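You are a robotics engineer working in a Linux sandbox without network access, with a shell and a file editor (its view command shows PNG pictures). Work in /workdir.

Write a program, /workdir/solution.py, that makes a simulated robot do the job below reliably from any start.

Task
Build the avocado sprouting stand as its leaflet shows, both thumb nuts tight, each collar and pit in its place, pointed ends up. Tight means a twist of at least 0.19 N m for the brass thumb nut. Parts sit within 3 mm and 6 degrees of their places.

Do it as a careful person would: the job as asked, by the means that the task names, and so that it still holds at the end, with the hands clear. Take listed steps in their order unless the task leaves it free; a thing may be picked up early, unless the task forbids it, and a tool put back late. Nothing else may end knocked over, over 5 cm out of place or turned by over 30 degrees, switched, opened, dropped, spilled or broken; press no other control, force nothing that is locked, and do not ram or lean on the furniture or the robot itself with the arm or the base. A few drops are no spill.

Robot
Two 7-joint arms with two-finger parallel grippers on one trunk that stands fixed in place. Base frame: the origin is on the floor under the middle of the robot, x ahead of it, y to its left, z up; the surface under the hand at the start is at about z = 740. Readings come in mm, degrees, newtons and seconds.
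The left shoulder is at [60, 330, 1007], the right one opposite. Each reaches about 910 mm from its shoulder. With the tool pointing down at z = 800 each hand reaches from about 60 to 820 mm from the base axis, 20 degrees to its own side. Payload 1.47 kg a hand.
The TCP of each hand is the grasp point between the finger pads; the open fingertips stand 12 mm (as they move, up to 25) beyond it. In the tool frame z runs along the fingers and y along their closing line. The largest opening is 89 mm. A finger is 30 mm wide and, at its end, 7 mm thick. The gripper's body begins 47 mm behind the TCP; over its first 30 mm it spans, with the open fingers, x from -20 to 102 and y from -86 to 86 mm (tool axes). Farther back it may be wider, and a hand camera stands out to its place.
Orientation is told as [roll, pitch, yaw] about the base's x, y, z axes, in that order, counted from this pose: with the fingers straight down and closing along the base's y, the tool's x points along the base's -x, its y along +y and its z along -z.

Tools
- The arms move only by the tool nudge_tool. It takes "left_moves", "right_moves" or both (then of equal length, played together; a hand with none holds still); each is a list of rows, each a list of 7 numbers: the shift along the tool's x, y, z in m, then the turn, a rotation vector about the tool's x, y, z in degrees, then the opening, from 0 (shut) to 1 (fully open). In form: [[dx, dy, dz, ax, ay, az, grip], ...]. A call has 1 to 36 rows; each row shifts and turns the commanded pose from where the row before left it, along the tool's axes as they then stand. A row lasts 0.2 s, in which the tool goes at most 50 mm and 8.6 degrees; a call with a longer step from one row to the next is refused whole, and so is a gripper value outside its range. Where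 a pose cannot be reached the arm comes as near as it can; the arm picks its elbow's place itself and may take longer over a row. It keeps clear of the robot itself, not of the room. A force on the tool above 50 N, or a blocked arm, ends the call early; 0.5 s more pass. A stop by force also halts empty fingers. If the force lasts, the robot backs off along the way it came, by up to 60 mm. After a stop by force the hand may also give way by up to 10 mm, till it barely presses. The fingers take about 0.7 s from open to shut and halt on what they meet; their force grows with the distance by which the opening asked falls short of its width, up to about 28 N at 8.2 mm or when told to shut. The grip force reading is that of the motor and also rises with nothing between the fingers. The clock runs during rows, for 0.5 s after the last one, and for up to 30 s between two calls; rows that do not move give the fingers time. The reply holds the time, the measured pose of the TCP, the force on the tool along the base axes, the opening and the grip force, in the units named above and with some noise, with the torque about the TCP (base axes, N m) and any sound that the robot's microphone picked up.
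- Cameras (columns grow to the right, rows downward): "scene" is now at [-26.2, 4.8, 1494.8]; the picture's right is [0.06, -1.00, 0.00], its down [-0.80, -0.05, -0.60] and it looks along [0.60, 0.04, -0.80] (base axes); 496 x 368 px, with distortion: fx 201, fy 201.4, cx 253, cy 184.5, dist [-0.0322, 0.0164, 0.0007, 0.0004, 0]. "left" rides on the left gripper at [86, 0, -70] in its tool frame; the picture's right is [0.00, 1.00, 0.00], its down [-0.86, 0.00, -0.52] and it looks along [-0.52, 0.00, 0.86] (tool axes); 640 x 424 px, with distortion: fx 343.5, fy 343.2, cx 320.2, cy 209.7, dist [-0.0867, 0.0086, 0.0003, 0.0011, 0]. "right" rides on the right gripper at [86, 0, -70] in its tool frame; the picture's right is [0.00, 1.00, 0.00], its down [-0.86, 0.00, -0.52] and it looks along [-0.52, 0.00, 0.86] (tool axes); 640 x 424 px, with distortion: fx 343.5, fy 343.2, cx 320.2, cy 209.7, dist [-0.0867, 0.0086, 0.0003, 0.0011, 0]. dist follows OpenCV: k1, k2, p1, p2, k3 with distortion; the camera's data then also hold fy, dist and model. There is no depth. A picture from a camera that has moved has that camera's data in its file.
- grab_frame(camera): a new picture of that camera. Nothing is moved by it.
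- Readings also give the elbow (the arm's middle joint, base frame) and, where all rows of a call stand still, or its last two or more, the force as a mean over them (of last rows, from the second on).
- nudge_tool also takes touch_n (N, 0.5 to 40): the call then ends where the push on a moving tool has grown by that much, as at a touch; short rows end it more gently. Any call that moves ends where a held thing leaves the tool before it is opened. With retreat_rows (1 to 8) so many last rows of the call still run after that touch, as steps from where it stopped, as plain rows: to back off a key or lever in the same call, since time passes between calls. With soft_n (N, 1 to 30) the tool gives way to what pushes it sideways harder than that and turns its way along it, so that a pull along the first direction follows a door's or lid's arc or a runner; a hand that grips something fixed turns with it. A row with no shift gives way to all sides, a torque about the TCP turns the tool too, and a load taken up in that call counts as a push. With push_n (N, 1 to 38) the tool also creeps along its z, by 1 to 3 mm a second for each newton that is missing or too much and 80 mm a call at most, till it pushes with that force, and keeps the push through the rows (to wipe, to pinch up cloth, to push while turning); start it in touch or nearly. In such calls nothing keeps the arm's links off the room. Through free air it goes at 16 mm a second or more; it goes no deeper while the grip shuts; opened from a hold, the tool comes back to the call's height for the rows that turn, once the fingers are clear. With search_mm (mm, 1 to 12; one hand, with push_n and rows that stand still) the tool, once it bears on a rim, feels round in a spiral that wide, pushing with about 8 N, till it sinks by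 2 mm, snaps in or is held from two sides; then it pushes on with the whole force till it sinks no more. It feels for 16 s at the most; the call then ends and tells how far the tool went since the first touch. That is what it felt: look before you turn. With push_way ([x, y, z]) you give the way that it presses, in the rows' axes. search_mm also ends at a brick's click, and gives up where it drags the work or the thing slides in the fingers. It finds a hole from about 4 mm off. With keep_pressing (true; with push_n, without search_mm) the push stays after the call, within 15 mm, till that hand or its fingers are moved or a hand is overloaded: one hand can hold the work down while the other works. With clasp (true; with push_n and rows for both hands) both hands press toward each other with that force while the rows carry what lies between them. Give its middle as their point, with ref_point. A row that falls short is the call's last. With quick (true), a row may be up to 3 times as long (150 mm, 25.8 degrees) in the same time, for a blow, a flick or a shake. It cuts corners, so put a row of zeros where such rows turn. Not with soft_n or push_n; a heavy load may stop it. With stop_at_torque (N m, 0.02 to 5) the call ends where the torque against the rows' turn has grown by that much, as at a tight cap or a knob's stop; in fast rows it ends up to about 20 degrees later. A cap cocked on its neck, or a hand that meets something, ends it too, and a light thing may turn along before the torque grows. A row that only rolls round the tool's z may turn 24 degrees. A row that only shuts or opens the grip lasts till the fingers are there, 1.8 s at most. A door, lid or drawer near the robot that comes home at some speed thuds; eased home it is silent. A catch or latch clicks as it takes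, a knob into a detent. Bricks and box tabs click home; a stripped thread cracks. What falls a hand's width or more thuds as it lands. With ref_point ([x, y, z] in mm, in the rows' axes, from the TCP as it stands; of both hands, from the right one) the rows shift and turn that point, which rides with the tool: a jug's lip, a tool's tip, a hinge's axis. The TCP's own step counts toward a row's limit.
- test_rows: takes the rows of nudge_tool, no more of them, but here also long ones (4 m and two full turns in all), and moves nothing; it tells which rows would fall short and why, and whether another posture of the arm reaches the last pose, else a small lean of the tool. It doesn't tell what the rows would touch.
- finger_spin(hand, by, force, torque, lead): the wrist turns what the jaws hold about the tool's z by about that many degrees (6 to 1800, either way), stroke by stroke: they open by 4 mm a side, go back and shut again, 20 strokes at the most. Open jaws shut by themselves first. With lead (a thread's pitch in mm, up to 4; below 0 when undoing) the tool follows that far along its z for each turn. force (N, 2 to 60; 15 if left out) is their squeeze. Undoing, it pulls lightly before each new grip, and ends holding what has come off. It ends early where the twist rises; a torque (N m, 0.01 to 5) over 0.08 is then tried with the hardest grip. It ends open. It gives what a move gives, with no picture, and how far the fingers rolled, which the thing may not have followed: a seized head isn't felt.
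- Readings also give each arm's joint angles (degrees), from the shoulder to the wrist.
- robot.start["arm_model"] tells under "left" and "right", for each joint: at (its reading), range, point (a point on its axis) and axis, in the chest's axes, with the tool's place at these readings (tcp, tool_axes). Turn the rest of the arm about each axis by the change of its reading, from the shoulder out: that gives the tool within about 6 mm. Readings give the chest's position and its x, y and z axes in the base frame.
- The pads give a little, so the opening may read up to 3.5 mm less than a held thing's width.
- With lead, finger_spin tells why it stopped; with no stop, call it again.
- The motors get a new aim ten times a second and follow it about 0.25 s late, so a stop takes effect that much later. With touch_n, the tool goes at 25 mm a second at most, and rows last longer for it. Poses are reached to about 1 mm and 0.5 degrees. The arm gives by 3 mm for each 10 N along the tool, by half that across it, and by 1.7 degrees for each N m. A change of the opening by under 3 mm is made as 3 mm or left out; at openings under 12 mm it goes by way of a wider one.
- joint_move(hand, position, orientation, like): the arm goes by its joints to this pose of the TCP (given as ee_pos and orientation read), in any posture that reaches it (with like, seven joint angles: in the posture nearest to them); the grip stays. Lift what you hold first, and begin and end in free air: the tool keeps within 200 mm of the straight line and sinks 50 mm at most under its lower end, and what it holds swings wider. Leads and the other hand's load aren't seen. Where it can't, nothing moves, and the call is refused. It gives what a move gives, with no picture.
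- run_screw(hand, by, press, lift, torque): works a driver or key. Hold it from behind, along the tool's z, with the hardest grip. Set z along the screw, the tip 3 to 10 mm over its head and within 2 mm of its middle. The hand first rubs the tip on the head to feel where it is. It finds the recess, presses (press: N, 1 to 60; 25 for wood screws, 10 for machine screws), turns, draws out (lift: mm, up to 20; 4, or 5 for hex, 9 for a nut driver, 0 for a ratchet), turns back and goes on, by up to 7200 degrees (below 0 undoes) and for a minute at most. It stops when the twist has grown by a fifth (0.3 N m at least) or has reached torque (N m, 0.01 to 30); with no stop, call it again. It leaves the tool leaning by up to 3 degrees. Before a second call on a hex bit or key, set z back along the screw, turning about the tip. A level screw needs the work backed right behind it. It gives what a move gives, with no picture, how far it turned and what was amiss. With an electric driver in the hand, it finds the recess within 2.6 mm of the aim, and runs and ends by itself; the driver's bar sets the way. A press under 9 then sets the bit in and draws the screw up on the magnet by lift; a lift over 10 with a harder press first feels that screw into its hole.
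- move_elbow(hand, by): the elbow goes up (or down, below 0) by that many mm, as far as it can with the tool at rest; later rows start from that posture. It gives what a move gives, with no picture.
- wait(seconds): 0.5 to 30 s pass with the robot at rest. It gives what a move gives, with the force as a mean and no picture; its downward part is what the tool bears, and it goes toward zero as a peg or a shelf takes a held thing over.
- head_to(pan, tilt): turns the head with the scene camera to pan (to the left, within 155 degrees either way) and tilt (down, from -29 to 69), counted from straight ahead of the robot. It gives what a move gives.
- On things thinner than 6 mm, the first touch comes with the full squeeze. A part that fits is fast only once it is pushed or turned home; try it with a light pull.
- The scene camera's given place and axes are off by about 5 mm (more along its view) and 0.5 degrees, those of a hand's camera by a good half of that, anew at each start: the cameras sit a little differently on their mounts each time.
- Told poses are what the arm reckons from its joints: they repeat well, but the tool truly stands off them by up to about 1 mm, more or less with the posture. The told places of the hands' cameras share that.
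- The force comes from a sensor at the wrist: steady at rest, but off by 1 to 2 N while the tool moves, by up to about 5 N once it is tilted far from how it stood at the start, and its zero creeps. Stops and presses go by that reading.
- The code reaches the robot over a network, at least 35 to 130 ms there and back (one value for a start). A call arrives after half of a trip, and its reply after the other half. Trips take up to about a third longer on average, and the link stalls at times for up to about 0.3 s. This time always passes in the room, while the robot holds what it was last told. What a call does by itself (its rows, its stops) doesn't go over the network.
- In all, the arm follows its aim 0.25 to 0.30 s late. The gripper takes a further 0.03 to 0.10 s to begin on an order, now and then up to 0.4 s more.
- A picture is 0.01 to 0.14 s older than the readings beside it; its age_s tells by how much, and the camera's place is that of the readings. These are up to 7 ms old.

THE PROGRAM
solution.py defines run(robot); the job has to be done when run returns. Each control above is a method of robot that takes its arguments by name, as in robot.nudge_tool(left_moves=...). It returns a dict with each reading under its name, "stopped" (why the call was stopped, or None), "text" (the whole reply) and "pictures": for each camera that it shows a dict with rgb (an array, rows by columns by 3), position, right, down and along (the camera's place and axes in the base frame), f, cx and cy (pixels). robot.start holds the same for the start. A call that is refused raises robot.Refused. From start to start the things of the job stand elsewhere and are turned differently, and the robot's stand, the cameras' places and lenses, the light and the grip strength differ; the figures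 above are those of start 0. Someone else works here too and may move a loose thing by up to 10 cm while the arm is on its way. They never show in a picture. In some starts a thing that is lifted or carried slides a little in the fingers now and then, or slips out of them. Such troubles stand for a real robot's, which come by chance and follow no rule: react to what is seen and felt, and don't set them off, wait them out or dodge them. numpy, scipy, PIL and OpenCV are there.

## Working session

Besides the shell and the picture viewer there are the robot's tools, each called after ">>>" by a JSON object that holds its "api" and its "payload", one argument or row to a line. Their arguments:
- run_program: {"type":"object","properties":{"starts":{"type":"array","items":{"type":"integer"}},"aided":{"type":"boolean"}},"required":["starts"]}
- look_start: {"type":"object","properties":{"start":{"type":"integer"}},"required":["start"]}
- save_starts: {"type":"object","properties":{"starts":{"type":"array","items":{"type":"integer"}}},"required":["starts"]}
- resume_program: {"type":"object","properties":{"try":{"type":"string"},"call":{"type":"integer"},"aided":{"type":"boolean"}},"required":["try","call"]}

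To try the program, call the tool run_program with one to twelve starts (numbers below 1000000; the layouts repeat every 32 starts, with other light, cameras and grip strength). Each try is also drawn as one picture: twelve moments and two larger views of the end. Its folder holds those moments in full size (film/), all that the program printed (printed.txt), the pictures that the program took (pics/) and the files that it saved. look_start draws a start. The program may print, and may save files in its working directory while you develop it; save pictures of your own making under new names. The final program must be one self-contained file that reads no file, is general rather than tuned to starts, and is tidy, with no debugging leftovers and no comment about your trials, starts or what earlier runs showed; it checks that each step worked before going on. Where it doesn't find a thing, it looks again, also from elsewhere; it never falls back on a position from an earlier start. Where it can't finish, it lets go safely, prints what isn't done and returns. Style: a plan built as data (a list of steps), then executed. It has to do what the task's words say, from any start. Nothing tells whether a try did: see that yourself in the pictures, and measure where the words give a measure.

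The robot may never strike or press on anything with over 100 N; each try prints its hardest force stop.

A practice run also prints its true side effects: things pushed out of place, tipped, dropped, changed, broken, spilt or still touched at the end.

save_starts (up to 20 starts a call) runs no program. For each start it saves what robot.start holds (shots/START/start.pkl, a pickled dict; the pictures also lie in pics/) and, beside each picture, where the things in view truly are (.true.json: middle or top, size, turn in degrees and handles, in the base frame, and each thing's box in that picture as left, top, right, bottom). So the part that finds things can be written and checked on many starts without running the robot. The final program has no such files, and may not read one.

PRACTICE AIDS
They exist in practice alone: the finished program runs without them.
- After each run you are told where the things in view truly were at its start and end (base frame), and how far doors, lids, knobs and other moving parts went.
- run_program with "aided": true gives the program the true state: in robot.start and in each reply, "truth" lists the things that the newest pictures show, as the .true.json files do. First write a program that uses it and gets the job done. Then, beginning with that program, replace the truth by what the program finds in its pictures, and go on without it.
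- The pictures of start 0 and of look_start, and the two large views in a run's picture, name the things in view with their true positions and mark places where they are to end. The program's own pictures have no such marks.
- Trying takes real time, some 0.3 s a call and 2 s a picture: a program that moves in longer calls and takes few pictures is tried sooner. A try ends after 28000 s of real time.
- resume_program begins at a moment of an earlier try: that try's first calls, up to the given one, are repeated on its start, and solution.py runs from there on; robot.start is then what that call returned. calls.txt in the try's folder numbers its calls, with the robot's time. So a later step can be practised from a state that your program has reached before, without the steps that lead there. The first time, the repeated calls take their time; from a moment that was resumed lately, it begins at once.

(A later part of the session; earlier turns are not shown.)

```bash
cd /workdir && cat src/75_looking.py src/90_plan.py
```

```text
# ---------------------------------------------------------------- getting about and looking

SIDE_VIEWS = (-110, 110)


class Lookout:
    """Moves the hands over the table and keeps the scene up to date with their cameras."""

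    def __init__(self, robot):
        self.link = Link(robot)
        self.hands = [Hand(self.link, "left", 1), Hand(self.link, "right", -1)]
        self.scene = Scene()
        self.planner = Planner(self.scene, self.hands)
        self.shifts = itertools.cycle(((-40, 60), (40, -50), (0, 0), (-90, -40), (20, 110)))

    def lose(self, part, why):
        self.scene.things.remove(part)
        return Trouble(why)

    def check_grip(self, hand, stopped=None):
        if hand.part and (hand.opening < hand.asked + 2.5 or "left the tool" in (stopped or "")):
            part, hand.part, hand.way_out = hand.part, None, UP
            raise self.lose(part, "the part slipped out of the fingers")

    def travel(self, hand, goal):
        stopped = hand.play(self.planner.route(hand, goal))
        self.check_grip(hand, stopped)
        miss = as_six(inverse(goal) @ hand.pose)
        if stopped or np.linalg.norm(miss[:3]) > 6 or np.linalg.norm(miss[3:]) > 3:
            hand.strained = True
            raise Trouble(f"the {hand.name} hand did not get to its pose ({stopped or 'out of reach'})")

    def park(self, hand):
        if gap(hand.aim, hand.parking) > 20:
            self.travel(hand, hand.parking)

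    def go(self, hand, goal):
        """Take a hand to a pose by a free way, with the other hand out of it."""
        self.park(self.hands[hand is self.hands[0]])
        if hand.cramped() and not hand.part:
            hand.play(self.planner.route(hand, hand.rest))
            hand.reset()
        self.travel(hand, goal)

    def look_from(self, hand, tool):
        """A picture from this pose, or from as near as the arm and the things around allow."""
        hand.asked = FULL_OPENING
        tool = hand.within_reach(tool, 20)
        while self.scene.clearance(moved(tool, gripper_cloud(round(FULL_OPENING)))) < 18:
            tool = hand.within_reach(shifted(tool, 10 * UP), 20)
        self.go(hand, tool)
        return hand.picture()

    def look_around(self, hand, point, twists, pitch=0.0):
        """Pictures from several sides, with the fingers over a point."""
        ahead = heading(point - hand.shoulder) + 180
        twists = sorted(twists, reverse=hand.twist(hand.aim) > 0)
        return [self.look_from(hand, frame(point, tool_turn(ahead + twist, pitch))) for twist in twists]

    def nearer_hand(self, point):
        """The hand that is nearer to a point; one that is out of its parking place counts as a little nearer."""
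        return min(self.hands, key=lambda hand: np.linalg.norm(point - hand.shoulder) - 40 * (gap(hand.aim, hand.parking) > 20))

    def look_over(self, part):
        """Pictures of a part from above and from several sides."""
        cloud = moved(part.pose, part.kind.cloud)
        point = np.r_[cloud[:, :2].mean(0), cloud[:, 2].max() + 60]
        return self.look_around(self.nearer_hand(point), point, (-100, 0, 100))

    def look_aslant(self, pit):
        """Pictures of a seated pit from its sides, which show how it leans."""
        point = moved(pit.pose, (0, 0, PIT_BELLY)) + 50 * UP
        return self.look_around(self.nearer_hand(point), point, SIDE_VIEWS, -20)

    def overview(self, shift=(0, 0)):
        """Pictures straight down on the whole table."""
        turn = tool_turn(180, 31)
        return [self.look_from(hand, frame((x + shift[0], (y + shift[1]) * hand.side, 1150) - turn @ CAMERA_SEAT, turn))
                for hand in self.hands for x, y in ((450, 330), (740, 330), (690, 50), (450, 50))]

    def find_base(self):
        """Look over the table, from other places each time, till the stand's base shows. Gives its pose and the pictures."""
        for shift in ((0, 0), *itertools.islice(self.shifts, 3)):
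            pictures = self.overview(shift)
            for pose in self.scene.chart(pictures).find_base():
                return flat(*pose[:2, 3], TABLE, heading(pose[:, 0])), pictures
        raise Trouble("the stand's base is not in sight")

    def survey(self):
        """Find the stand's base, calibrate the cameras on it and find the parts."""
        for hand in self.hands:
            hand.set_opening(FULL_OPENING)
            hand.reset()
        base, pictures = self.find_base()
        around = [picture for hand in self.hands[::-1]
                  for picture in self.look_around(hand, np.r_[base[:2, 3], 985], (-135, -45, 45, 135))]
        base, agreement = calibrate(around + pictures[2:4] + pictures[6:8], [hand.mount for hand in self.hands], base)
        if agreement < 0.5:
            raise Trouble("the cameras' views of the base do not agree")
        for hand in self.hands:
            hand.aim = hand.pose
        for picture in pictures:
            picture.cache.pop("clear", None)
        self.scene.base = self.scene.add(BASE, Views(pictures + around).facing(BASE, base))
        self.scene.take_stock(pictures + around)

    def look_for(self, kind):
        """Look over the table again if any part is missing, and go on from other places till one of this kind is found."""
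        mirages = []
        for part in [thing for thing in self.scene.things if thing.doubtful]:
            self.examine(part)
        for _ in range(4):
            if self.scene.incomplete():
                found = self.scene.take_stock(self.overview(next(self.shifts)), mirages)
                mirages += [part for part in found if not self.examine(part)]
            if self.scene.loose(kind):
                return
        raise Trouble("the part is nowhere in sight")

    def examine(self, part):
        """Find out from close by how a part lies that may have fallen or rolled; forget it if it isn't there."""
        views = self.scene.views(self.look_over(part), part)
        for other in self.scene.things:
            if other is not part and other.kind.layer in (part.kind.layer, "paper"):
                views.hide(other.kind.shape(other.pose))
        pose, merit = views.find_anyhow(part.kind, part.pose)
        if merit < SEEN:
            self.scene.things.remove(part)
        else:
            part.pose, part.doubtful = pose, False
        return merit >= SEEN

    def look_at(self, hand, part):
        """Measure a loose part from where the hand is. Gives how far it is from where it was thought to be."""
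        kind = part.kind
        leeway = 1.5 if kind is RAIL or tilt(part.pose) > 2 else 0.02
        pose, merit = self.scene.views([hand.picture()], part).study(kind, part.pose, (6, 6, leeway, leeway, leeway, 4))
        if merit < SEEN:
            raise self.lose(part, "the part is not where it was seen")
        before = part.pose
        self.scene.carry(part, pose)
        return float(np.linalg.norm(moved(pose, (0, 0, kind.middle)) - moved(before, (0, 0, kind.middle))))

    def measure_stand(self, pictures):
        """Take a new measure of the stand. Gives whether the pictures show it near where it was."""
        base = self.scene.base
        kind = STAND if self.scene.built(RAIL) else BASE
        pose, agreement = self.scene.views(pictures, base).measure(kind, base.pose, (2, 2, 0.01, 0.01, 0.01, 0.8))
        if agreement > 0.5:
            self.scene.carry(base, pose)
        return agreement > 0.5

    def find_stand(self):
        """Look for the stand after it has been shifted."""
        base = self.scene.base
        if not self.measure_stand(self.look_over(base)):
            pose, _ = self.find_base()
            self.scene.carry(base, max((pose, pose @ flat(0, 0, 0, 180)), key=lambda trial: trial[:3, 0] @ base.pose[:3, 0]))
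            if not self.measure_stand(self.look_over(base)):
                raise Trouble("the stand is not in sight")

    def measure_collar(self, pit_place, pictures):
        """The seat that a pit's collar offers, as the pictures show it."""
        collar = min((thing for thing in self.scene.things if thing.kind in COLLARS.values()),
                     key=lambda thing: gap(thing.pose, self.scene.base.pose @ pit_place))
        upright = flat(*collar.pose[:2, 3], TABLE + COLLAR_Z)
        pose, agreement = self.scene.views(pictures, collar).measure(collar.kind, upright, (1.5, 1.5, 0.02, 0.02, 0.02, 1))
        if agreement > 0.4:
            collar.pose = pose
        return frame((*collar.pose[:2, 3], TABLE + PIT_Z), self.scene.base.pose[:3, :3])

    def sits_right(self, part, pictures, lean):
        """Whether the pictures show a built-in part in its place. Its pose is noted if they show it at all."""
        views, middle = self.scene.views(pictures, part), (0, 0, part.kind.middle)
        goal = self.measure_collar(part.goal, pictures) if part.kind.layer == "pit" else self.scene.base.pose @ part.goal
        supposed = frame(goal[:3, 3], swing(part.pose[:3, 2], UP) @ part.pose[:3, :3])
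        if part.kind.layer == "pit":
            pose, merit = views.study(part.kind, supposed, (1, 1, 1, 8, 8, 8))
        else:
            pose, merit = views.as_supposed(part.kind, supposed)
        part.pose = pose if merit >= SEEN else part.pose
        return merit >= SEEN and np.linalg.norm(moved(pose, middle) - moved(goal, middle)) < 3 and tilt(pose) < lean

    def confirm(self, part, lean, hand=None):
        """Make sure that a part sits in its place, at first from where a hand is; if it doesn't, it counts as loose again."""
        pit = part.kind.layer == "pit"
        for pictures in (lambda: [hand.picture()], lambda: self.look_aslant(part) if pit else self.look_over(part))[pit:]:
            pictures = pictures()
            self.measure_stand(pictures)
            if self.sits_right(part, pictures, lean):
                return
        part.goal, part.doubtful = None, not pit or gap(part.pose, self.scene.base.pose @ part.goal) > 3 or tilt(part.pose) < lean
        raise Trouble("the part does not sit right")
# ---------------------------------------------------------------- the plan


class Place:
    """Where a part belongs, in the base's frame.

    depth: how far it goes down from where it can first meet a rim. push: the force that ends its way down.
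    slack: how near to its seat it has to get. thread: how much further it is screwed. lean: how aslant it may look there.
    """

    def __init__(self, kind, spot, depth=0.0, push=0.0, slack=2.5, thread=0.0, lean=5.5):
        self.kind, self.goal, self.depth, self.push = kind, frame(spot), depth, push
        self.slack, self.thread, self.lean = slack, thread, lean


ENDS = {"NEW": -POST_X, "IN LEAF": POST_X}
LABELS = {"NEW": -VASE_X, "SPROUTED": 0.0, "IN LEAF": VASE_X}
PIT_PLACES = {f"the {name} pit": Place(kind, (x, 0, PIT_Z), lean=4.3) for (name, kind), x in zip(PITS.items(), LABELS.values())}
PARTS = {
    **{f"the post at the {end} end": Place(POST, (x, 0, BASE_HEIGHT - TENON), TENON, 10) for end, x in ENDS.items()},
    "the rail": Place(RAIL, (0, 0, RAIL_Z), POST_HEIGHT - POST_SHOULDER, 3),
    **{f"the thumb nut at the {end} end": Place(NUT, (x, 0, RAIL_TOP), 5, 4, thread=THREAD, lean=12) for end, x in ENDS.items()},
    **{f"the vase at {label}": Place(VASE, (x, 0, VASE_Z), RAIL_TOP - VASE_Z, 5) for label, x in LABELS.items()},
    **{f"the {name} collar": Place(kind, (x, 0, COLLAR_Z), SPIGOT + 2, 5) for (name, kind), x in zip(COLLARS.items(), LABELS.values())},
    **PIT_PLACES,
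    "the stake": Place(STAKE, (*STAKE_SPOT, STAKE_Z), RAIL_TOP - STAKE_Z, 3, slack=4),
}

PLAN = [
    ("finding the base and the parts", Builder.survey, ()),
    ("making room around the base", Builder.make_room, (list(PARTS.values()),)),
    *[(name, Builder.build_in, (place,)) for name, place in PARTS.items()],
    ("the last check", Builder.check_all, (list(PIT_PLACES.values()),)),
]


def run(robot):
    builder = Builder(robot)
    pending = list(PLAN)
    try:
        while pending:
            _, action, arguments = pending[0]
            action(builder, *arguments)
            pending.pop(0)
        print("The stand is built.")
    except Trouble as trouble:
        print(f"Stopped because {trouble}. Not done: {', '.join(name for name, _, _ in pending)}.")
    finally:
        with contextlib.suppress(Trouble):
            builder.clear_off()
```

```bash
cd /workdir && cat src/80_building.py dev/tail.py
```

```text
# ---------------------------------------------------------------- handling


def next_peck(misses):
    """Where a hole most likely is that was expected at the origin and was not hit at these spots."""
    spots = np.dstack(np.meshgrid(*[np.arange(-5, 5.1, 0.25)] * 2))
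    chance = (1 + np.sum(spots ** 2, 2) / 3) ** -2.5
    for miss in misses:
        chance *= 1 - 0.85 * np.exp(-(np.linalg.norm(spots - miss, axis=2) / 0.85) ** 4)
    return spots.reshape(-1, 2)[ndimage.gaussian_filter(chance, 2.5).argmax()]


class Builder(Lookout):
    """Carries out the steps with both hands."""

    # ---- taking up

    def take(self, move):
        """Look at a part from close by and grip it."""
        hand, part, stance, grip = move.hand, move.part, move.pick, move.grip
        hand.asked = stance.opening
        self.go(hand, hand.within_reach(shifted(stance.tool, 55 * stance.way), 3))
        if self.look_at(hand, part) > 8:
            raise Trouble("the part has shifted")
        tool = part.pose @ flat(0, 0, 0, stance.turn) @ grip.tool
        hand.way_out = stance.way
        hand.move(shifted(tool, 40 * stance.way))
        if hand.move(tool, touch_n=6) and hand.pose[2, 3] > tool[2, 3] + 2:
            raise self.lose(part, "the fingers met something on the way down")
        if self.look_at(hand, part) > 4:
            raise Trouble("the part has shifted")
        hand.set_opening(part.kind.width - 10)
        if not -5 < hand.opening - part.kind.width < 3:
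            hand.set_opening(stance.opening)
            raise self.lose(part, "the fingers did not close on the part")
        pad = hand.pad()
        slip = inverse(pad) @ inverse(hand.pose) @ part.pose @ flat(0, 0, 0, stance.turn) @ grip.tool @ pad
        free = float(part.kind.layer == "pit")
        hand.part, hand.way_out = part, None
        hand.hold = pad @ offset(as_six(slip) * (1, 0, 1, free, 1, free)) @ inverse(pad) @ inverse(grip.tool)
        picture = hand.picture()
        hand.hold, _ = self.measure_hold(hand, picture, 1.5, 0.05, 0.05)
        hand.first_sight = self.measure_hold(hand, picture, 0.05, 5, 3)[0]
        part.pose = hand.pose @ hand.hold
        hand.origin = part.pose, stance

    def measure_hold(self, hand, picture, level, down, pitch):
        """Fit the held part to a picture of the hand's own camera, given how far it may have gone between the pads."""
        pad = hand.pad()
        egg = 10.0 if hand.part.kind is PITS["leafy"] else 1.0
        fit = Fit([picture], hand.part.kind.all_edges, lambda x: picture.tool @ pad @ offset(x) @ inverse(pad) @ hand.hold,
                  (level, 0.2, down, 0.15 * egg, pitch, 0.15 * egg)).pin_down(30)
        fit.x *= (1, 0, 1, egg > 1, 1, egg > 1)
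        return inverse(picture.tool) @ fit.pose, fit.agreement

    def watch_hold(self, hand, picture):
        """Notice whether the held part has slid in the fingers, by how its picture has changed since it was gripped."""
        cloud = hand.part.kind.cloud
        sunk, agreement = self.measure_hold(hand, picture, 0.05, 5, 3)
        anyhow, better = self.measure_hold(hand, picture, 4, 5, 6)
        if better > agreement + 0.2:
            hand.hold = hand.first_sight = anyhow
        elif hand.part.kind is STAKE:
            hand.hold = sunk
        elif np.linalg.norm(moved(sunk, cloud) - moved(hand.first_sight, cloud), axis=1).mean() > 1.2:
            hand.hold, hand.first_sight = sunk @ inverse(hand.first_sight) @ hand.hold, sunk

    # ---- setting down

    def hover(self, hand, pose, aside=0.0):
        """Carry the held part over a pose and see how it is held by now. Gives the picture."""
        rise = max(self.planner.rise(hand.part, pose), 20)
        self.go(hand, shifted(pose @ inverse(hand.hold), (-aside, 0, rise)))
        picture = hand.picture()
        self.watch_hold(hand, picture)
        return picture

    def lower(self, hand, seat, depth, push, slack=2.5):
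        """Lower the held part to its seat and peck about on each rim that it meets. Gives whether it got there."""
        aim, height, misses, pivot = seat, depth, [], None
        for _ in range(16):
            tool = aim @ inverse(hand.hold)
            above = shifted(tool, (height + 4) * UP)
            corner = shifted(hand.aim, (above[2, 3] - hand.aim[2, 3]) * UP) if misses else shifted(above, (hand.aim[2, 3] - above[2, 3]) * UP)
            self.check_grip(hand, hand.play(hand.line(hand.aim, corner, 20.0) + hand.line(corner, above, 20.0)))
            self.check_grip(hand, hand.move(shifted(tool, -6 * UP), 2.0, touch_n=push))
            part = hand.pose @ hand.hold
            before, height = height, part[2, 3] - seat[2, 3]
            if height < slack:
                return True
            if height < before - 12 and hand.part.kind in (VASE, STAKE):
                misses, pivot = [], moved(part, (0, 0, depth - height - RAIL_THICKNESS / 2))
            misses.append(part[:2, 3] - seat[:2, 3])
            aim = shifted(seat, (*next_peck(misses), 0))
            if pivot is not None:
                aim[:3, :3] = swing(seat[:3, 2], pivot - aim[:3, 3] - height * UP) @ seat[:3, :3]
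        return False

    def poise(self, hand, seat):
        """Bring the held pit just over its seat, so exactly that it will not roll as it drops in. Gives whether it got there."""
        tool = shifted(seat, PIT_DROP * UP) @ inverse(hand.hold)
        hand.move(shifted(tool, (hand.aim[2, 3] - tool[2, 3]) * UP))
        touched = hand.move(shifted(tool, 5 * UP), 4.0, touch_n=4)
        self.check_grip(hand, touched)
        for attempt in range(0 if touched else 12):
            self.check_grip(hand, hand.play([shifted(tool, 5 * UP), shifted(tool, 2 * UP), tool]))
            if gap(hand.pose @ hand.hold @ frame((0, 0, PIT_BELLY)), seat) < 0.22 + 0.035 * attempt:
                return True
        return False

    def let_go(self, hand, stance):
        part, hand.part = hand.part, None
        part.pose = hand.pose @ hand.hold
        hand.set_opening(stance.opening)
        hand.way_out = stance.way
        self.withdraw(hand)

    def withdraw(self, hand):
        if hand.way_out is not None:
            hand.move(hand.within_reach(shifted(hand.aim, 55 * hand.way_out), 3), 20.0)
            hand.way_out = None

    def set_down(self, hand, pose, stance):
        """Put the held part on the table, or back where it came from."""
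        part = hand.part
        self.hover(hand, pose)
        depth = self.planner.rise(part, pose) + TURNING_ROOM
        self.lower(hand, shifted(pose, -TURNING_ROOM * UP), depth, 3, slack=TURNING_ROOM + 8)
        self.let_go(hand, stance)
        part.pose = frame((*part.pose[:2, 3], pose[2, 3]), pose[:3, :3])
        part.doubtful = max(tilt(pose), tilt(hand.origin[0])) > 2 or not part.kind.stands

    def tighten(self, hand):
        """Run the held nut down its stud till the twist rises, and let go of it."""
        wrist, nut, tight = hand.joints[6], hand.part, False
        nut.pose, hand.part, hand.way_out, hand.asked = hand.pose @ hand.hold, None, UP, 50
        for _ in range(5):
            stopped = self.link.call("finger_spin", hand=hand.name, by=1800, force=25, torque=NUT_TORQUE, lead=1.0)["stopped"]
            if stopped:
                tight = "twist" in stopped
                break
        hand.aim = hand.pose
        hand.set_opening(50)
        self.withdraw(hand)
        back = (hand.joints[6] - wrist) * hand.side
        hand.play([hand.aim @ flat(0, 0, 0, back * share) for share in (0.25, 0.5, 0.75, 1)])
        if not tight:
            nut.doubtful = True
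            raise Trouble("the nut does not get tight")

    def bring_in(self, move, place):
        """Bring the held part into its place."""
        hand = move.hand

        def seat():
            return self.scene.base.pose @ place.goal @ flat(0, 0, place.thread, move.place.turn)

        for _ in range(3):
            self.pull_out(hand)
            picture = self.hover(hand, seat(), 75.0 * (place.kind is RAIL))
            if not self.measure_stand([picture]):
                self.scene.base.doubtful = True
                raise Trouble("the stand is not where it was")
            if place.kind.layer == "pit":
                if self.poise(hand, self.measure_collar(place.goal, [picture]) @ flat(0, 0, 0, move.place.turn)):
                    return
            elif self.lower(hand, seat(), place.depth, place.push, place.slack):
                return
        raise Trouble("the part does not go into its place")

    def put_in(self, move, place):
        """Put the gripped part in its place, let go of it and see that it sits right. A nut may be on its stud already."""
        hand, part = move.hand, move.part
        if np.linalg.norm((part.pose - self.scene.base.pose @ place.goal)[:3, 3]) > place.thread - 1:
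            self.bring_in(move, place)
        if place.thread:
            self.tighten(hand)
        else:
            self.let_go(hand, move.place)
        part.goal = place.goal
        self.confirm(part, place.lean, hand)

    def put_aside(self, move):
        self.pull_out(move.hand)
        self.set_down(move.hand, move.goal @ flat(0, 0, 0, move.place.turn), move.place)

    def pull_out(self, hand):
        self.check_grip(hand, hand.move(shifted(hand.aim, self.planner.rise(hand.part, hand.pose @ hand.hold) * UP), 12.0))

    def recover(self):
        """Get the hands free; a part that one of them still holds goes back to where it came from."""
        for hand in self.hands:
            if hand.part:
                with contextlib.suppress(Trouble):
                    self.pull_out(hand)
                    self.set_down(hand, *hand.origin)
            if hand.part:
                hand.move(shifted(hand.aim, (TABLE - moved(hand.pose @ hand.hold, hand.part.kind.cloud)[:, 2].min() - 5) * UP), touch_n=3)
                hand.part.doubtful = True
                self.let_go(hand, hand.origin[1])
            self.withdraw(hand)

    # ---- whole steps

    def persist(self, attempt):
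        """Repeat an attempt till it tells that the step is done; after each trouble the hands are freed first."""
        troubles = []
        for _ in range(20):
            try:
                if self.scene.base.doubtful:
                    self.find_stand()
                    self.scene.base.doubtful = False
                if attempt():
                    return
            except Trouble as trouble:
                troubles.append(str(trouble))
                self.recover()
                if len(troubles) > 9 or troubles.count(troubles[-1]) > 5:
                    break
        raise Trouble(troubles[-1] if troubles else "the part is never free to be put in")

    def make_room(self, places):
        """Put aside the parts that the growing stand would hem in."""

        def attempt():
            self.look_for(places[0].kind)
            move = self.planner.room_making(places)
            if move:
                self.take(move)
                self.put_aside(move)
            return not move

        self.persist(attempt)

    def build_in(self, place):
        """Get a part of the right kind into a place, in as many moves as that takes."""

        def attempt():
            self.look_for(place.kind)
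            parts = self.scene.loose(place.kind)
            move = self.planner.next_move(parts, self.scene.base.pose @ place.goal, place.kind is NUT)
            if not move:
                for part in parts:
                    part.doubtful = True
                raise Trouble("no hand can get at the part")
            self.take(move)
            if move.final:
                self.put_in(move, place)
            else:
                self.put_aside(move)
            return move.final

        self.persist(attempt)

    def check_all(self, places):
        """Look at these places once more and put back in what has come out of its place."""
        for place in places:
            try:
                self.confirm(next(thing for thing in self.scene.things if thing.goal is place.goal), 6.0)
            except Trouble:
                self.build_in(place)

    def clear_off(self):
        self.recover()
        for hand in self.hands:
            self.park(hand)


# ======== development only
import pickle, time, traceback
_LOG=open('log.txt','w')
def log(*a): print(*a,file=_LOG,flush=True)
np.set_printoptions(precision=1,suppress=True,linewidth=200)
NAME={id(v):k for k,v in list(globals().items()) if isinstance(v,Kind)}; NAME.update({id(v):k for d in (COLLARS,PITS) for k,v in d.items()})
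_N={'call':0,'pic':0,'B':None}
def six(T): return np.r_[T[:3,3],rotation_vector(T[:3,:3])]
_call=Link.call
def call(self,control,**a):
    r=_call(self,control,**a); _N['call']+=1
    h=a.get('hand') or ('left' if 'left_moves' in a else 'right')
    o={k:(np.round(v,2).tolist() if k=='push_way' else v) for k,v in a.items() if 'moves' not in k and k not in('hand','like','position','orientation')}
    hand=[x for x in _N['B'].hands if x.name==h][0]
    log(f"  #{_N['call']} t{r['time_s']:.0f} {h[0]} {control[:6]} n{len(a.get(h+'_moves',[]))} {o or ''} p{hand.pose[:3,3]} a{tool_angles(hand.pose[:3,:3])} F{np.array(r[h+'_ft_force'])} w{r[h+'_gripper_width']}",('STOP '+str(r['stopped']).replace('the force on the tool changed by as much as was asked','touch').split('; the commanded')[0].replace('stopped in ','').replace(' (left hand)','').replace(' (right hand)','')) if r['stopped'] else '', 'q%s'%np.array(r[h+'_joint angles']).round().astype(int) if len(a.get(h+'_moves',[]))>7 else '')
    if control=='finger_spin' and not _N.get('fs'): _N['fs']=1; log(r['text'].replace('\n',' | '), [k for k in r if not k.startswith(('left','right'))])
    extra=[l for l in r['text'].split('\n') if not l.startswith(('left_','right_','time_s','chest','head'))and l.strip()]
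    if extra and ('push_n' in a or control=='finger_spin' or any('sound' in l or 'hear' in l for l in extra)): log('      ',' | '.join(extra)[:500], 'M',r[h+'_moment'])
    return r
Link.call=call
_picture=Hand.picture
def picture(self):
    p=_picture(self); _N['call']+=1; _N['pic']+=1; p.n=_N['pic']
    pickle.dump(dict(rgb=p.rgb,told=p.told,told_tool=p.told_tool,focal=p.focal,centre=p.centre,distortion=p.distortion,mount=p.mount.copy(),opening=p.opening,hand=self.name,
        truth=_N.get('truth'),call=_N['call'],held=(NAME[id(self.part.kind)],self.hold) if self.part else None,things=[(NAME[id(t.kind)],t.pose,t.goal) for t in _N['B'].scene.things]),open('p%03d.pkl'%p.n,'wb'))
    return p
Hand.picture=picture
_grab=None
def _wrap(cls,name,before=None,after=None):
    f=getattr(cls,name)
    def g(self,*a,**k):
        if before: before(self,*a,**k)
        r=f(self,*a,**k)
        if after: after(self,r,*a,**k)
        return r
    setattr(cls,name,g)
def _spy(s,r):
    _N['B']=s; g=r.grab_frame
    def grab(**k):
        x=g(**k); _N['truth']=x.get('truth'); return x
    try: r.grab_frame=grab
    except Exception as e: log('nospy',e)
_wrap(Builder,'__init__',before=_spy)
_KIND={NAME[id(v)]:v for v in [*[v for v in list(globals().values()) if isinstance(v,Kind)],*COLLARS.values(),*PITS.values()]}
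def _dump(b,st,tag='s'):
    i=list(PARTS.values()).index(st); _N['step']=i; log('STEP',i,list(PARTS)[i],'t%.1f'%b.link.reply['time_s'],'cpu %.0f'%time.process_time())
    th=[(NAME[id(t.kind)],{k:v for k,v in vars(t).items() if k not in('kind','bounded','boxes')}) for t in b.scene.things]
    pickle.dump(dict(t=b.link.reply['time_s'],things=th,table=b.scene.table,hands=[dict(mount=h.mount,seats=h.seats,aim=h.aim,asked=h.asked) for h in b.hands]),open(tag+'%02d.pkl'%i,'wb'))
def _load(b,blob):
    import base64
    d=pickle.loads(base64.b64decode(blob)); b.scene.table=d['table']; _N['on']=True
    for n,v in d['things']:
        t=b.scene.add(_KIND[n],v['pose']); vars(t).update(v)
        if n=='BASE': b.scene.base=t
    for h,v in zip(b.hands,d['hands']): vars(h).update(v)
_wrap(Builder,'build_in',before=_dump)
_wrap(Scene,'take_stock',before=lambda s,*a,**k:_N.update(on=False),after=lambda s,r,*a,**k:(_N.update(on=True),log('STOCK',[(NAME[id(t.kind)],*t.pose[:3,3].round().astype(int).tolist()) for t in s.things if t.goal is None],[h.mount for h in _N['B'].hands])))
_wrap(Builder,'lower',before=lambda s,h,t,*d,**k:(_N.update(pk=0),log('    home',(t@inverse(h.hold))[:3,3])),after=lambda s,r,h,t,*d,**k:log('LOWER',NAME[id(h.part.kind)],r,'pecks',_N['pk'],(h.pose@h.hold-t)[:3,3],'tilt %.1f'%angle_between((h.pose@h.hold)[:3,2],t[:3,2])))
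_np=next_peck
def next_peck(m): _N['pk']+=1; return _np(m)
def _tt(p):
    th=_N.get('truth'); th=th['things'] if isinstance(th,dict) else th or []
    c=moved(p.pose,(0,0,p.kind.middle)); key={'STAKE':'stake','NUT':'nut','VASE':'glass','POST':'post','RAIL':'vase rail'}.get(NAME[id(p.kind)],NAME[id(p.kind)])
    t=sorted([t for t in th if key in t['name']],key=lambda t:np.linalg.norm(c-t['centre']))
    return 'TRUE t%s %s'%(t[0]['tilt'],t[0]['centre']) if t else ''
_wrap(Builder,'poise',after=lambda s,r,h,t:log('POISE',r,(h.pose@h.hold@frame((0,0,17))-t@frame((0,0,17)))[:3,3].round(2).tolist(),'lean',np.degrees((h.pose@h.hold)[:2,2]),'seat',t[:3,3],'nominal',(t-s.scene.base.pose@list(PARTS.values())[_N['step']].goal)[:2,3]))
_wrap(Builder,'sits_right',after=lambda s,r,p,P,l:log('SITS',NAME[id(p.kind)],bool(r),len(P),(p.pose-s.scene.base.pose@p.goal)[:3,3],'tilt %.1f'%tilt(p.pose),np.degrees(p.pose[:2,2]),_tt(p)))
_wrap(Builder,'examine',after=lambda s,r,p:log('EXAMINED',NAME[id(p.kind)],p in s.scene.things,p.pose[:3,3],p.pose[:3,2],_tt(p)))
def _lf(tag):
    def f(v,r,kind,pose,*a,**k):
        if _N.get('on') and len(v.pictures)<=3:
            c=(0,0,kind.low); log(f"    {tag} {NAME[id(kind)]} p{[p.n for p in v.pictures]} ag{r[1]:.2f} at{r[0][:3,3]} d{moved(r[0],c)-moved(pose,c)} r{rotation_vector(r[0][:3,:3]@pose[:3,:3].T)}")
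    return f
_wrap(Views,'study',after=_lf('study')); _wrap(Views,'measure',after=lambda v,r,k,*a:_lf('meas')(v,r,k,*a) if k in(BASE,STAND) else None)
_wrap(Builder,'measure_hold',after=lambda s,r,h,p,*a:log(f"    hold p{p.n} {a} ag{r[1]:.2f}",as_six(inverse(h.pad())@r[0]@inverse(h.hold)@h.pad())))
_lm=(lambda s,m,*a:log('  NO MOVE') if not m else log(f"  MOVE {NAME[id(m.part.kind)]} {m.part.pose[:3,3]} {m.hand.name} final={m.final} to {m.goal[:3,3]} cost {m.cost:.0f}",*[f'{tool_angles(x.tool[:3,:3]).round()} c{x.cost:.0f}' for x in (m.pick,m.place)]))
_wrap(Planner,'next_move',after=_lm); _wrap(Planner,'room_making',after=_lm)
_wrap(Builder,'make_room',before=lambda b,pl:_dump(b,pl[0],'r'))
_init=Trouble.__init__
def _ti(self,*a): log('TROUBLE',*a); _init(self,*a)
Trouble.__init__=_ti
PLAN[:]=[(n,(lambda b,*x,f=a.__name__:getattr(b,f)(*x)),x) for n,a,x in PLAN]
_run=run
def run(robot):
    try: _run(robot); log('END t%.0f cpu %.0f pics %d'%(_N['B'].link.reply['time_s'],time.process_time(),_N['pic']))
    except Exception:
        log(traceback.format_exc()); print(traceback.format_exc()[-90:])
    try:
        r=robot.grab_frame(camera='scene'); th=r.get('truth')
        if th:
            th=th['things'] if isinstance(th,dict) else th
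            pickle.dump(th,open('truth_end.pkl','wb'))
    except Exception as e: log('notruth',e)
```

```bash
cd /workdir && cat src/30_models.py src/40_finding.py
```

```text
# ---------------------------------------------------------------- shapes


def finger_reach(opening):
    """How far the fingertips stand beyond the TCP; they swing forward on their links as they close."""
    return math.sqrt(55.0 ** 2 - (opening / 2 - 8.9) ** 2) - 30.0


def finger_pieces(opening, spacing=1e9):
    """The fingers as convex pieces in the tool's frame."""
    tip, inner = finger_reach(opening) - 1.5, opening / 2
    pieces = [lattice((-15, 15), (inner, inner + 7), (tip - 38, tip), spacing),
              lattice((-12, 12), (inner + 7, inner + 13), (tip - 40, tip - 10), spacing),
              lattice((-15, 15), (inner + 3, inner + 20), (tip - 54, tip - 35), spacing),
              lattice((-10, 10), (inner + 16, inner + 34), (tip - 66, tip - 44), 2 * spacing),
              lattice((-9, 9), (inner + 30, inner + 46), (tip - 84, tip - 56), 2 * spacing)]
    return pieces + [p * (1, -1, 1) for p in pieces]


GRIPPER_BODY = np.vstack([lattice((-21, 28), (-52, 52), (-80, -47), 14), lattice((-38, 38), (-52, 52), (-160, -80), 25),
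                          lattice((-58, -33), (-20, 20), (-120, -82), 14), lattice((74, 110), (-16, 16), (-100, -62), 14),
                          lattice((38, 74), (-6, 6), (-122, -92), 16)]
                         + [ring(46, z, count=12) for z in (-180, -210, -240, -270)])


@functools.lru_cache(maxsize=None)
def gripper_cloud(opening):
    return np.vstack(finger_pieces(opening, 8) + [GRIPPER_BODY])


def drum(radius, low, high, centre=(0.0, 0.0)):
    return np.vstack([ring(radius, low, centre), ring(radius, high, centre)])


def block(half_x, half_y, low, high, centre=(0.0, 0.0)):
    return np.vstack([rectangle(half_x, half_y, low, centre), rectangle(half_x, half_y, high, centre)])


class Solid:
    """An upright cylinder (one half size) or box (two) that the grippers keep clear of."""

    def __init__(self, halves, low, high, seat=np.eye(4)):
        self.halves = np.atleast_1d(np.array(halves, float))
        self.half_height = (high - low) / 2
        self.seat = seat @ frame((0, 0, (low + high) / 2))
        self.corners = moved(self.seat, block(self.halves[0], self.halves[-1], -self.half_height, self.half_height))

    def distance(self, points, pose):
        return float(self.distances(points, pose).min())

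    def distances(self, points, pose):
        """How far each point is from this solid; below zero if inside."""
        q = np.abs(moved(inverse(pose @ self.seat), points))
        sides = np.linalg.norm(q[:, :2], axis=1, keepdims=True) if len(self.halves) == 1 else q[:, :2]
        beyond = np.c_[sides - self.halves, q[:, 2] - self.half_height]
        return np.linalg.norm(np.maximum(beyond, 0), axis=1) + np.minimum(beyond.max(1), 0)

    def cloud(self, spacing=14):
        h = self.half_height
        if len(self.halves) == 2:
            return moved(self.seat, lattice(*[(-half, half) for half in self.halves], (-h, h), spacing))
        rings = [ring(self.halves[0], z, count=4 + int(self.halves[0] / 2)) for z in np.linspace(-h, h, 2 + int(h / 8))]
        return moved(self.seat, np.vstack(rings))


def creases(half_x, half_y, low, high):
    """The twelve edges of a box."""
    foot, top = rectangle(half_x, half_y, low), rectangle(half_x, half_y, high)
    return [loop_edges(foot, "any", 3.0), loop_edges(top, "any", 3.0)] + [
        loop_edges(np.array(ends), "any", 6.0) for ends in zip(foot, top)]


def circle(radius, z, centre=(0.0, 0.0)):
    return loop_edges(ring(radius, z, centre, 72 if radius > 8 else 24), "any", 5.0)


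class Kind:
    """What a sort of thing looks like and how it is held.

    pieces: its convex pieces, each with the colour layer that shows it (or None).
    solids: the room that it takes up.
    slices: (height, half sizes) of level cuts through it, to find it by.
    lines: its creases and rims.
    rims: outlines of dark holes in its upper face. bores: (radius, from, to, centre) of holes to see through.
    width: its width between the pads. low: the height on it that the fingers reach down to.
    sides: in how many turns about its axis it is the same (0 if round).
    """

    def __init__(self, pieces, solids, slices=(), lines=(), rims=(), bores=(), width=0.0, low=0.0, sides=0, spacing=1.5,
                 layer=None):
        self.pieces, self.solids, self.slices, self.lines, self.rims, self.bores = pieces, solids, slices, lines, rims, bores
        self.width, self.low, self.sides, self.spacing = width, low, sides, spacing
        self.layer = layer or pieces[0][1]
        self.height = max(points[:, 2].max() for points, _ in pieces)
        self.cloud = np.vstack([solid.cloud() for solid in solids])
        self.middle = PIT_BELLY if self.layer == "pit" else (pieces[0][0][:, 2].min() + pieces[0][0][:, 2].max()) / 2

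    @property
    def stands(self):
        """Whether it stands safely on the bare table."""
        return self.layer != "pit" and self.height < 3 * self.width

    def lying(self):
        """Its pose on its side, pointing along x, with its middle over the origin."""
        return frame((-self.middle, 0, self.width / 2), rotation((0, 90, 0)))

    def reversed(self, pose):
        """The pose with the thing turned end for end in the same room."""
        return pose @ frame((0, 0, 2 * self.middle), rotation((0, 180, 0)))

    def shape(self, pose):
        return [moved(pose, points) for points, _ in self.pieces]

    def outline(self, picture, pose):
        edges = outline_edges(picture, pose, self.pieces, self.spacing)
        eye = moved(inverse(pose), picture.eye)
        for corners in self.rims:
            if eye[2] > corners[0, 2] + 15:
                edges.append(loop_edges(corners, "dark", 1.0, 1.5 if len(corners) == 4 else 0.0))
        for radius, low, high, centre in self.bores:
            bore = loop_edges(ring(radius, high, centre, 48), self.layer, 4.0, inward=False)
            wall_in_view = np.sum((bore.points[:, :2] - centre) * (eye - bore.points)[:, :2], 1) < 0
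            bore.points[wall_in_view, 2] = low
            through = bore.points + (eye - bore.points) * ((low + high - 2 * bore.points[:, 2:]) / (eye[2] - bore.points[:, 2:]))
            edges.append(bore.where(np.linalg.norm(through[:, :2] - centre, axis=1) < radius))
        return edges

    def all_edges(self, picture, pose):
        """Its outline, with the creases and rims that it does not hide itself."""
        edges, eye = self.outline(picture, pose), moved(inverse(pose), picture.eye)
        for line in self.lines:
            sight = line.points + np.geomspace(2, 120, 16)[:, None, None] * unit(eye - line.points)
            depths = np.min([solid.distances(sight.reshape(-1, 3), np.eye(4)) for solid in self.solids], 0)
            edges.append(line.where((depths.reshape(sight.shape[:2]) > -0.5).all(0) | (self.layer == "glass")))
        return edges


def collar_kind(colour):
    return Kind([(drum(28, SPIGOT, COLLAR_HEIGHT), colour), (drum(19.5, 0, SPIGOT), None)],
                [Solid(28, SPIGOT, COLLAR_HEIGHT), Solid(19.5, 0, SPIGOT)], [(15, 27)],
                [circle(28, COLLAR_HEIGHT), circle(28, SPIGOT), circle(22, COLLAR_HEIGHT), circle(19.5, 0), circle(11, 0)],
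                width=56, low=3.5)


def pit_kind(root, stem, leaves):
    """Root and shoot grow crooked, so only their nearer halves count as its outline."""
    pieces = [(np.vstack([ring(radius, z, count=24) for z, radius in PIT_PROFILE]), "pit")]
    solids = [Solid(12, 0, 6), Solid(17.5, 6, 27), Solid(12, 27, 43)]
    if stem:
        pieces += [(drum(2, -root / 2, 0), "root"), (drum(1.8, 43, 43 + stem / 2), "stem"),
                   (drum(2, -root, -root / 2), None), (drum(1.8, 43 + stem / 2, 43 + stem), None)]
        solids += [Solid(4, -root, 0), Solid(4, 43, 43 + stem)]
    if leaves:
        pieces.append((drum(leaves / 2, 43 + stem, 58 + stem), None))
        solids.append(Solid(leaves, 43 + stem, 63 + stem))
    return Kind(pieces, solids, [(PIT_BELLY, 16)], width=35)


def board_kind(half_x, half_y, height, layer="pine", circles=(), **more):
    return Kind([(block(half_x, half_y, 0, height), layer)], [Solid((half_x, half_y), 0, height)], [(height, (half_x, half_y))],
                creases(half_x, half_y, 0, height) + [circle(radius, height, centre) for radius, centre in circles],
                **{"sides": 2, "spacing": 3.0, **more})


VASE_HOLES = [(BORE, (x, 0)) for x in (-VASE_X, 0, VASE_X)]
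LEAFLET_FACE = frame((0, -10, 0), rotation((-28, 0, 0)))
LEAFLET = Kind([(moved(LEAFLET_FACE, block(210, 0.5, 0, 297)), "paper")],
               [Solid((210, 4), 0, 297, LEAFLET_FACE), Solid((190, 70), 0, 100, frame((0, 115, 0)))],
               [(0, (210, 10))], sides=1, spacing=6.0)
REST = board_kind(141, 39, 6)
REST.solids += [Solid((5, 39), 6, 17.5, frame((x, 0, 0))) for x in (-110, 110)]
HOLDER = board_kind(48, 20, 20)
RACK = board_kind(100, 25.5, 52, width=51, low=40)
BASE = board_kind(147, 42, BASE_HEIGHT, "walnut", VASE_HOLES, width=84, low=3, sides=1,
                  rims=[rectangle(7.25, 7.25, BASE_HEIGHT, (x, 0)) for x in (-POST_X, POST_X)]
                  + [ring(3.5, BASE_HEIGHT, STAKE_SPOT, 16)])
RAIL = board_kind(145, 30, RAIL_THICKNESS, "walnut", VASE_HOLES + [(3.5, at) for at in (STAKE_SPOT, (-POST_X, 0), (POST_X, 0))],
                  width=60, low=1.5, sides=1, bores=[(radius, 0, RAIL_THICKNESS, centre) for radius, centre in VASE_HOLES])
STAND = Kind([*BASE.pieces, (block(145, 30, RAIL_Z, RAIL_TOP), "walnut")], [*BASE.solids, Solid((145, 30), RAIL_Z, RAIL_TOP)],
             BASE.slices, BASE.lines + [Edges(line.points + RAIL_Z * UP, line.tangents, "any") for line in RAIL.lines[:-2]],
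             bores=[(radius, RAIL_Z, RAIL_TOP, centre) for radius, centre in VASE_HOLES], sides=1, spacing=3.0)
STAND_ROOM = Solid((147, 36), 0, RAIL_TOP)
POST = Kind([(block(9.8, 9.8, TENON, POST_SHOULDER), "dark"), (block(6.8, 6.8, 1, TENON), "any"),
             (drum(3, POST_SHOULDER, POST_HEIGHT), "any")],
            [Solid((7, 7), 0, TENON), Solid((10, 10), TENON, POST_SHOULDER), Solid(3, POST_SHOULDER, POST_HEIGHT)],
            [(30, 10), (50, 10), (68, 10)], creases(9.8, 9.8, TENON, POST_SHOULDER), width=20, low=48, sides=4, layer="walnut")
NUT = Kind([(np.vstack([drum(12, 3.8, 14.6), ring(11, 16)]), "brass"), (drum(7.3, 0, 4), None)], [Solid(12, 3.8, 16), Solid(7.3, 0, 4)],
           [(12, 12)], [circle(11, 16), circle(3.5, 0)], width=24, low=3.5)
VASE = Kind([(drum(23, 0, VASE_HEIGHT), "glass")], [Solid(23, 0, VASE_HEIGHT)], [(5, 22), (50, 22), (97, 22)],
            [circle(23, VASE_HEIGHT)], width=46, low=78, spacing=2.5)
STAKE = Kind([(drum(3, 0, STAKE_LENGTH), "bamboo")], [Solid(3, 0, STAKE_LENGTH)], [], [circle(3, 0), circle(3, STAKE_LENGTH)],
             width=6, low=176, spacing=2.5)
COLLARS = {colour: collar_kind(colour) for colour in ("white", "teal", "yellow")}
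PITS = {"bare": pit_kind(0, 0, 0), "sprouted": pit_kind(26, 24, 0), "leafy": pit_kind(39, 58, 23)}
STOCK = {POST: 2, RAIL: 1, NUT: 2, VASE: 3, STAKE: 1, **dict.fromkeys([*COLLARS.values(), *PITS.values()], 1)}
# ---------------------------------------------------------------- finding things

BOARD_YAWS = np.arange(0, 180, 4)
SEEN = 0.9


def second(pair):
    return pair[1]


def best_of(fits, least):
    """A list with the best pose, if its merit is enough."""
    return [pose for pose, merit in sorted(fits, key=second)[-1:] if merit > least]


class Views:
    """A set of pictures, laid out over a stretch of the table to find things in."""

    CELL = 3.0

    def __init__(self, pictures, xs=(250, 1010), ys=(-600, 660), screens=()):
        self.pictures, self.screens = pictures, screens
        self.masks = [picture.clear.copy() for picture in pictures]
        self.spots = np.stack(np.meshgrid(np.arange(*xs, self.CELL), np.arange(*ys, self.CELL), indexing="ij"), -1)
        self.allowed = np.ones(self.spots.shape[:2], bool)

    def table_top(self):
        """The corners of the table's top, which is the widest grey stretch in view."""
        total, weight = self.level("table", TABLE)
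        labels, _ = ndimage.label(ndimage.binary_opening(total > 0.6 * weight + 0.1, iterations=4))
        widest = labels == np.bincount(labels[labels > 0], minlength=2).argmax()
        if widest.sum() < 1000:
            raise Trouble("the table's top is not in view")
        return cv2.convexHull(self.spots[widest].astype(np.float32))[:, 0]

    def keep_within(self, corners, margin):
        along = unit(np.roll(corners, -1, 0) - corners)
        apart = self.spots[:, :, None] - corners
        self.allowed &= (along[:, 0] * apart[..., 1] - along[:, 1] * apart[..., 0]).min(2) > margin

    def keep_off(self, pose, xs, ys):
        x, y, _ = moved(inverse(pose), np.dstack([self.spots, np.full(self.spots.shape[:2], TABLE)])).transpose(2, 0, 1)
        self.allowed &= (x < xs[0]) | (x > xs[1]) | (y < ys[0]) | (y > ys[1])

    def hide(self, pieces):
        """Leave out what these pieces cover."""
        for picture, mask in zip(self.pictures, self.masks):
            mask[picture.cover(pieces, 2)] = 0

    def level(self, layer, z):
        """A layer's mean over the pictures as if all lay at height z, and where it is seen at all."""
        points = np.dstack([self.spots, np.full(self.spots.shape[:2], z)])
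        total, count = np.zeros((2,) + points.shape[:2], np.float32)
        for picture, mask in zip(self.pictures, self.masks):
            pixels = picture.pixels(points)
            seen = picture.sample(mask, pixels)
            total += seen * picture.sample(picture.layer(layer), pixels)
            count += seen
        weight = np.minimum(count, 2)
        return total / np.maximum(count, 1e-3) * weight, weight

    def fill(self, level, halves, yaw, band):
        """At each spot the layer's mean within a disc or rectangle there, or else in a band around it."""
        halves = np.atleast_1d(halves)
        steps = np.arange(-int(np.linalg.norm(halves + 10) / self.CELL), int(np.linalg.norm(halves + 10) / self.CELL) + 1)
        q = np.abs(np.dstack(np.meshgrid(steps, steps, indexing="ij")) * self.CELL @ rotation((0, 0, yaw))[:2, :2])
        beyond = np.linalg.norm(q, axis=2) - halves[0] if len(halves) == 1 else (q - halves).max(2)
        kernel = ((beyond > 3) & (beyond < 10) if band else beyond < -2).astype(np.float32)
        total, weight = (cv2.filter2D(part, -1, kernel / kernel.sum(), borderType=cv2.BORDER_CONSTANT) for part in level)
        return (total + 0.1 * band) / (weight + 0.2)

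    def guesses(self, layer, slices, foot, count, yaws=(0,)):
        """The likeliest places of a thing with these level cuts that rests at this height, each as (score, pose)."""
        levels = [self.level(layer, foot + z) for z, _ in slices]
        scores = np.array([np.min([self.fill(level, halves, yaw, False) for level, (_, halves) in zip(levels, slices)], 0)
                           - self.fill(levels[-1], slices[-1][1], yaw, True) for yaw in yaws])
        best, turn = scores.max(0) * self.allowed, scores.argmax(0)
        found = []
        while len(found) < count and best.max() > 0.15:
            at = np.unravel_index(best.argmax(), best.shape)
            found.append((float(best[at]), flat(*self.spots[at], foot, yaws[turn[at]])))
            best[np.linalg.norm(self.spots - self.spots[at], axis=2) < max(1.6 * np.min(slices[0][1]), 0.5 * np.max(slices[0][1]))] = 0
        return found

    def mean(self, layer, points):
        """A layer's mean at each point over the pictures that show it."""
        pixels = [picture.pixels(points) for picture in self.pictures]
        seen = np.array([p.sample(mask, at) for p, mask, at in zip(self.pictures, self.masks, pixels)])
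        values = np.array([p.sample(p.layer(layer), at) for p, at in zip(self.pictures, pixels)])
        return (seen * values).sum(0) / (seen.sum(0) + 0.2)

    def unscreened(self, edge_sets, picture, pose):
        """A thing's edges, but for those that other things screen from the camera."""
        points = moved(pose, np.vstack([edges.points for edges in edge_sets]))
        sight = (points + np.arange(8, 260, 5.0)[:, None, None] * unit(picture.eye - points)).reshape(-1, 3)
        x, y, z = np.ascontiguousarray(sight.T)
        free = np.ones(len(sight), bool)
        for thing in self.screens:
            for solid, (low, high) in zip(thing.kind.solids, thing.bounds()):
                near = (x > low[0] - 2) & (x < high[0] + 2) & (y > low[1] - 2) & (y < high[1] + 2) & (z < high[2] + 2)
                if near.any():
                    free[near] &= solid.distances(sight[near], thing.pose) > 2
        free = free.reshape(-1, max(len(points), 1)).all(0)[:len(points)]
        ends = np.cumsum([len(edges.points) for edges in edge_sets])
        return [edges.where(keep) for edges, keep in zip(edge_sets, np.split(free, ends))]

    def fitting(self, kind, edges_of, pose, spread):
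        """A fit of a thing near a pose, in the nearest pictures that show it; spread is in the robot's axes."""
        middle = moved(pose, (0, 0, kind.middle))

        def place(x):
            trial = frame(middle) @ offset(x) @ frame(-middle) @ pose
            return trial if kind.sides else frame(trial[:3, 3], swing(pose[:3, 2], trial[:3, 2]) @ pose[:3, :3])

        showing = [i for i, p in enumerate(self.pictures) if p.sample(p.clear, p.pixels(moved(pose, kind.cloud))).mean() > 0.1]
        showing = sorted(showing or [0], key=lambda i: np.linalg.norm(self.pictures[i].eye - middle))[:5]
        return Fit([self.pictures[i] for i in showing], lambda picture, at: self.unscreened(edges_of(picture, at), picture, at),
                   place, spread, [self.masks[i] for i in showing])

    def fit(self, kind, pose, spread=(10, 10, 0.3, 0.01, 0.01, 10), reaches=(8, 4, 2)):
        """Fit a thing's outline near a pose. Gives the pose and the share of edges that agree."""
        fit = self.fitting(kind, kind.outline, pose, spread).follow(reaches)
        return fit.pose, fit.agreement

    def measure(self, kind, pose, spread):
        """Like fit, but finely, by all of the thing's edges."""
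        fit = self.fitting(kind, kind.all_edges, pose, spread).pin_down()
        return fit.pose, fit.agreement

    def study(self, kind, pose, spread):
        """First fit, then measure. Gives the pose and its merit, which reaches SEEN if the thing is there."""
        rough, by_colour = self.fit(kind, pose, spread, (12, 6, 3, 2))
        pose, by_edges = self.measure(kind, rough if by_colour > 0.3 else pose, np.minimum(spread, 1.5))
        return pose, by_edges + (by_colour if by_colour > 0.12 else 0.0)

    def as_supposed(self, kind, pose):
        """Study a thing with its height and lean as supposed, unless it clearly looks otherwise."""
        tight, free = (self.study(kind, pose, spread) for spread in ((3, 3, 0.02, 0.02, 0.02, 4), (5, 5, 6, 8, 8, 8)))
        return free if free[1] > tight[1] + 0.1 else tight

    def find(self, kind, foot=TABLE, count=1, yaws=(0,), least=0.24, **fitting):
        """The poses of up to so many upright things of a kind, as far as their outlines bear them out."""
        fits = []
        for score, guess in self.guesses(kind.layer, kind.slices, foot, count + 3, yaws):
            turns = (0, 30, 60) if kind.sides == 4 else (0,)
            pose, agreement = max((self.fit(kind, guess @ flat(0, 0, 0, yaw), **fitting) for yaw in turns), key=second)
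            fits.append((pose, score * math.sqrt(agreement)))
        found = []
        for pose, merit in sorted(fits, key=second, reverse=True):
            if merit > least and all(gap(pose, other) > kind.width - 4 for other in found):
                found.append(pose)
        return found[:count]

    def facing(self, kind, pose):
        """A board's pose, turned end for end if its stake hole lies on the other side."""

        def contrast(trial):
            hole, around = (self.mean("dark", moved(trial, ring(radius, kind.height, STAKE_SPOT, 12))) for radius in (2, 6.5))
            return np.abs(hole - np.median(around)).mean()

        return max((pose, pose @ flat(0, 0, 0, 180)), key=contrast)

    def find_leaflet(self):
        return self.find(LEAFLET, yaws=np.arange(-110, -69, 2), spread=(30, 30, 0.3, 0.01, 0.01, 10), reaches=(24, 12, 6, 3), least=0.1)

    def find_base(self):
        return [self.facing(BASE, pose) for pose in self.find(BASE, yaws=BOARD_YAWS, spread=(10, 10, 1, 0.01, 0.01, 10))]

    def find_rail(self):
        """The rail may lie aslant on other things."""
        fits = [self.fit(RAIL, guess @ frame(turn=rotation((roll, 0, 0))), (10, 10, 10, 10, 10, 10), (12, 6, 3, 2))
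                for _, guess in self.guesses(RAIL.layer, RAIL.slices, TABLE + 10, 2, BOARD_YAWS) for roll in (0, -20, 20)]
        return [self.facing(RAIL, pose) for pose in best_of(fits, 0.4)]

    def find_rack(self):
        """The rack is told by the two pits that stand in it."""
        pits = self.find(PITS["bare"], TABLE + RACK_SEATS["bare"][2], 3)
        guesses = [flat(*pit[:2, 3], TABLE, heading(other[:3, 3] - pit[:3, 3])) @ frame((-RACK_SEATS["bare"][0], 0, 0))
                   for pit in pits for other in pits if 50 < gap(pit, other) < 70]
        return best_of([self.fit(RACK, guess) for guess in guesses], 0.3)

    def lying_poses(self, kind):
        """Where a part may be lying on its side, each as (pose, merit); a pit's shoot and root tell which way it points."""
        pit = kind.layer == "pit"
        halves = 16 if pit else (np.ptp(kind.pieces[0][0][:, 2]) / 2, max(kind.width / 2, 4.5))
        fits = []
        for score, guess in self.guesses(kind.layer, [(kind.width / 2, halves)], TABLE, 3, (0,) if pit else BOARD_YAWS):
            yaws = range(0, 360, 45) if pit else (0, 180)
            if len(kind.solids) > 3:
                belly = moved(guess, (0, 0, PIT_BELLY))
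                root, stem = (np.linspace(*np.sort(solid.corners[[0, -1], 2]), 12)[2:, None] - PIT_BELLY for solid in kind.solids[3:5])
                yaws = [max(range(0, 360, 3), key=lambda yaw: 2 * self.mean("stem", belly + stem * compass(yaw)).sum()
                            + self.mean("root", belly + root * compass(yaw)).sum())]
            pose, agreement = max((self.fit(kind, guess @ flat(0, 0, 0, yaw) @ kind.lying(), (10, 10, 3, 8, 8, 8)) for yaw in yaws), key=second)
            fits.append((pose, score * agreement))
        return fits

    def which_way(self, kind, pose):
        """How much better a part's ends look at this pose than they would if it were reversed."""
        ends = moved(pose, [ring(2, z, count=6) for z in (0, kind.height)])
        if kind is NUT:
            up = [(picture.eye - ends[0, 0]) @ pose[:3, 2] > 0 for picture in self.pictures]
            holes = [np.mean(p.sample(p.layer("black"), p.pixels(ends[int(top)]))) for p, top in zip(self.pictures, up)]
            return float(np.mean([(0.3 - hole) * (1 if top else -1) for hole, top in zip(holes, up)]))
        return 0.0

    def find_anyhow(self, kind, *supposed):
        """The best of all ways in which a part may have come to rest, as (pose, merit)."""
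        poses = list(supposed)
        if kind is RAIL:
            poses += self.find_rail()
        else:
            poses += best_of(self.lying_poses(kind), 0.1)
            poses += self.find(kind, least=0.15) if kind.stands or kind is POST else []
        fits = [(np.eye(4), 0.0)]
        for pose in poses:
            ways = [pose] if kind is RAIL or tilt(pose) < 45 < kind.height else [pose, kind.reversed(pose)]
            if len(ways) == 2 and tilt(pose) < 45:
                ways[1] = shifted(ways[1], (kind.height - 2 * kind.middle) * UP)
            ways = [self.study(kind, way, (3, 3, 0.3, 0.3, 0.3, 4)) for way in ways]
            fits.append(self.as_supposed(kind, max(ways, key=lambda way: way[1] + self.which_way(kind, way[0]))[0]))
        return max(fits, key=second)
```

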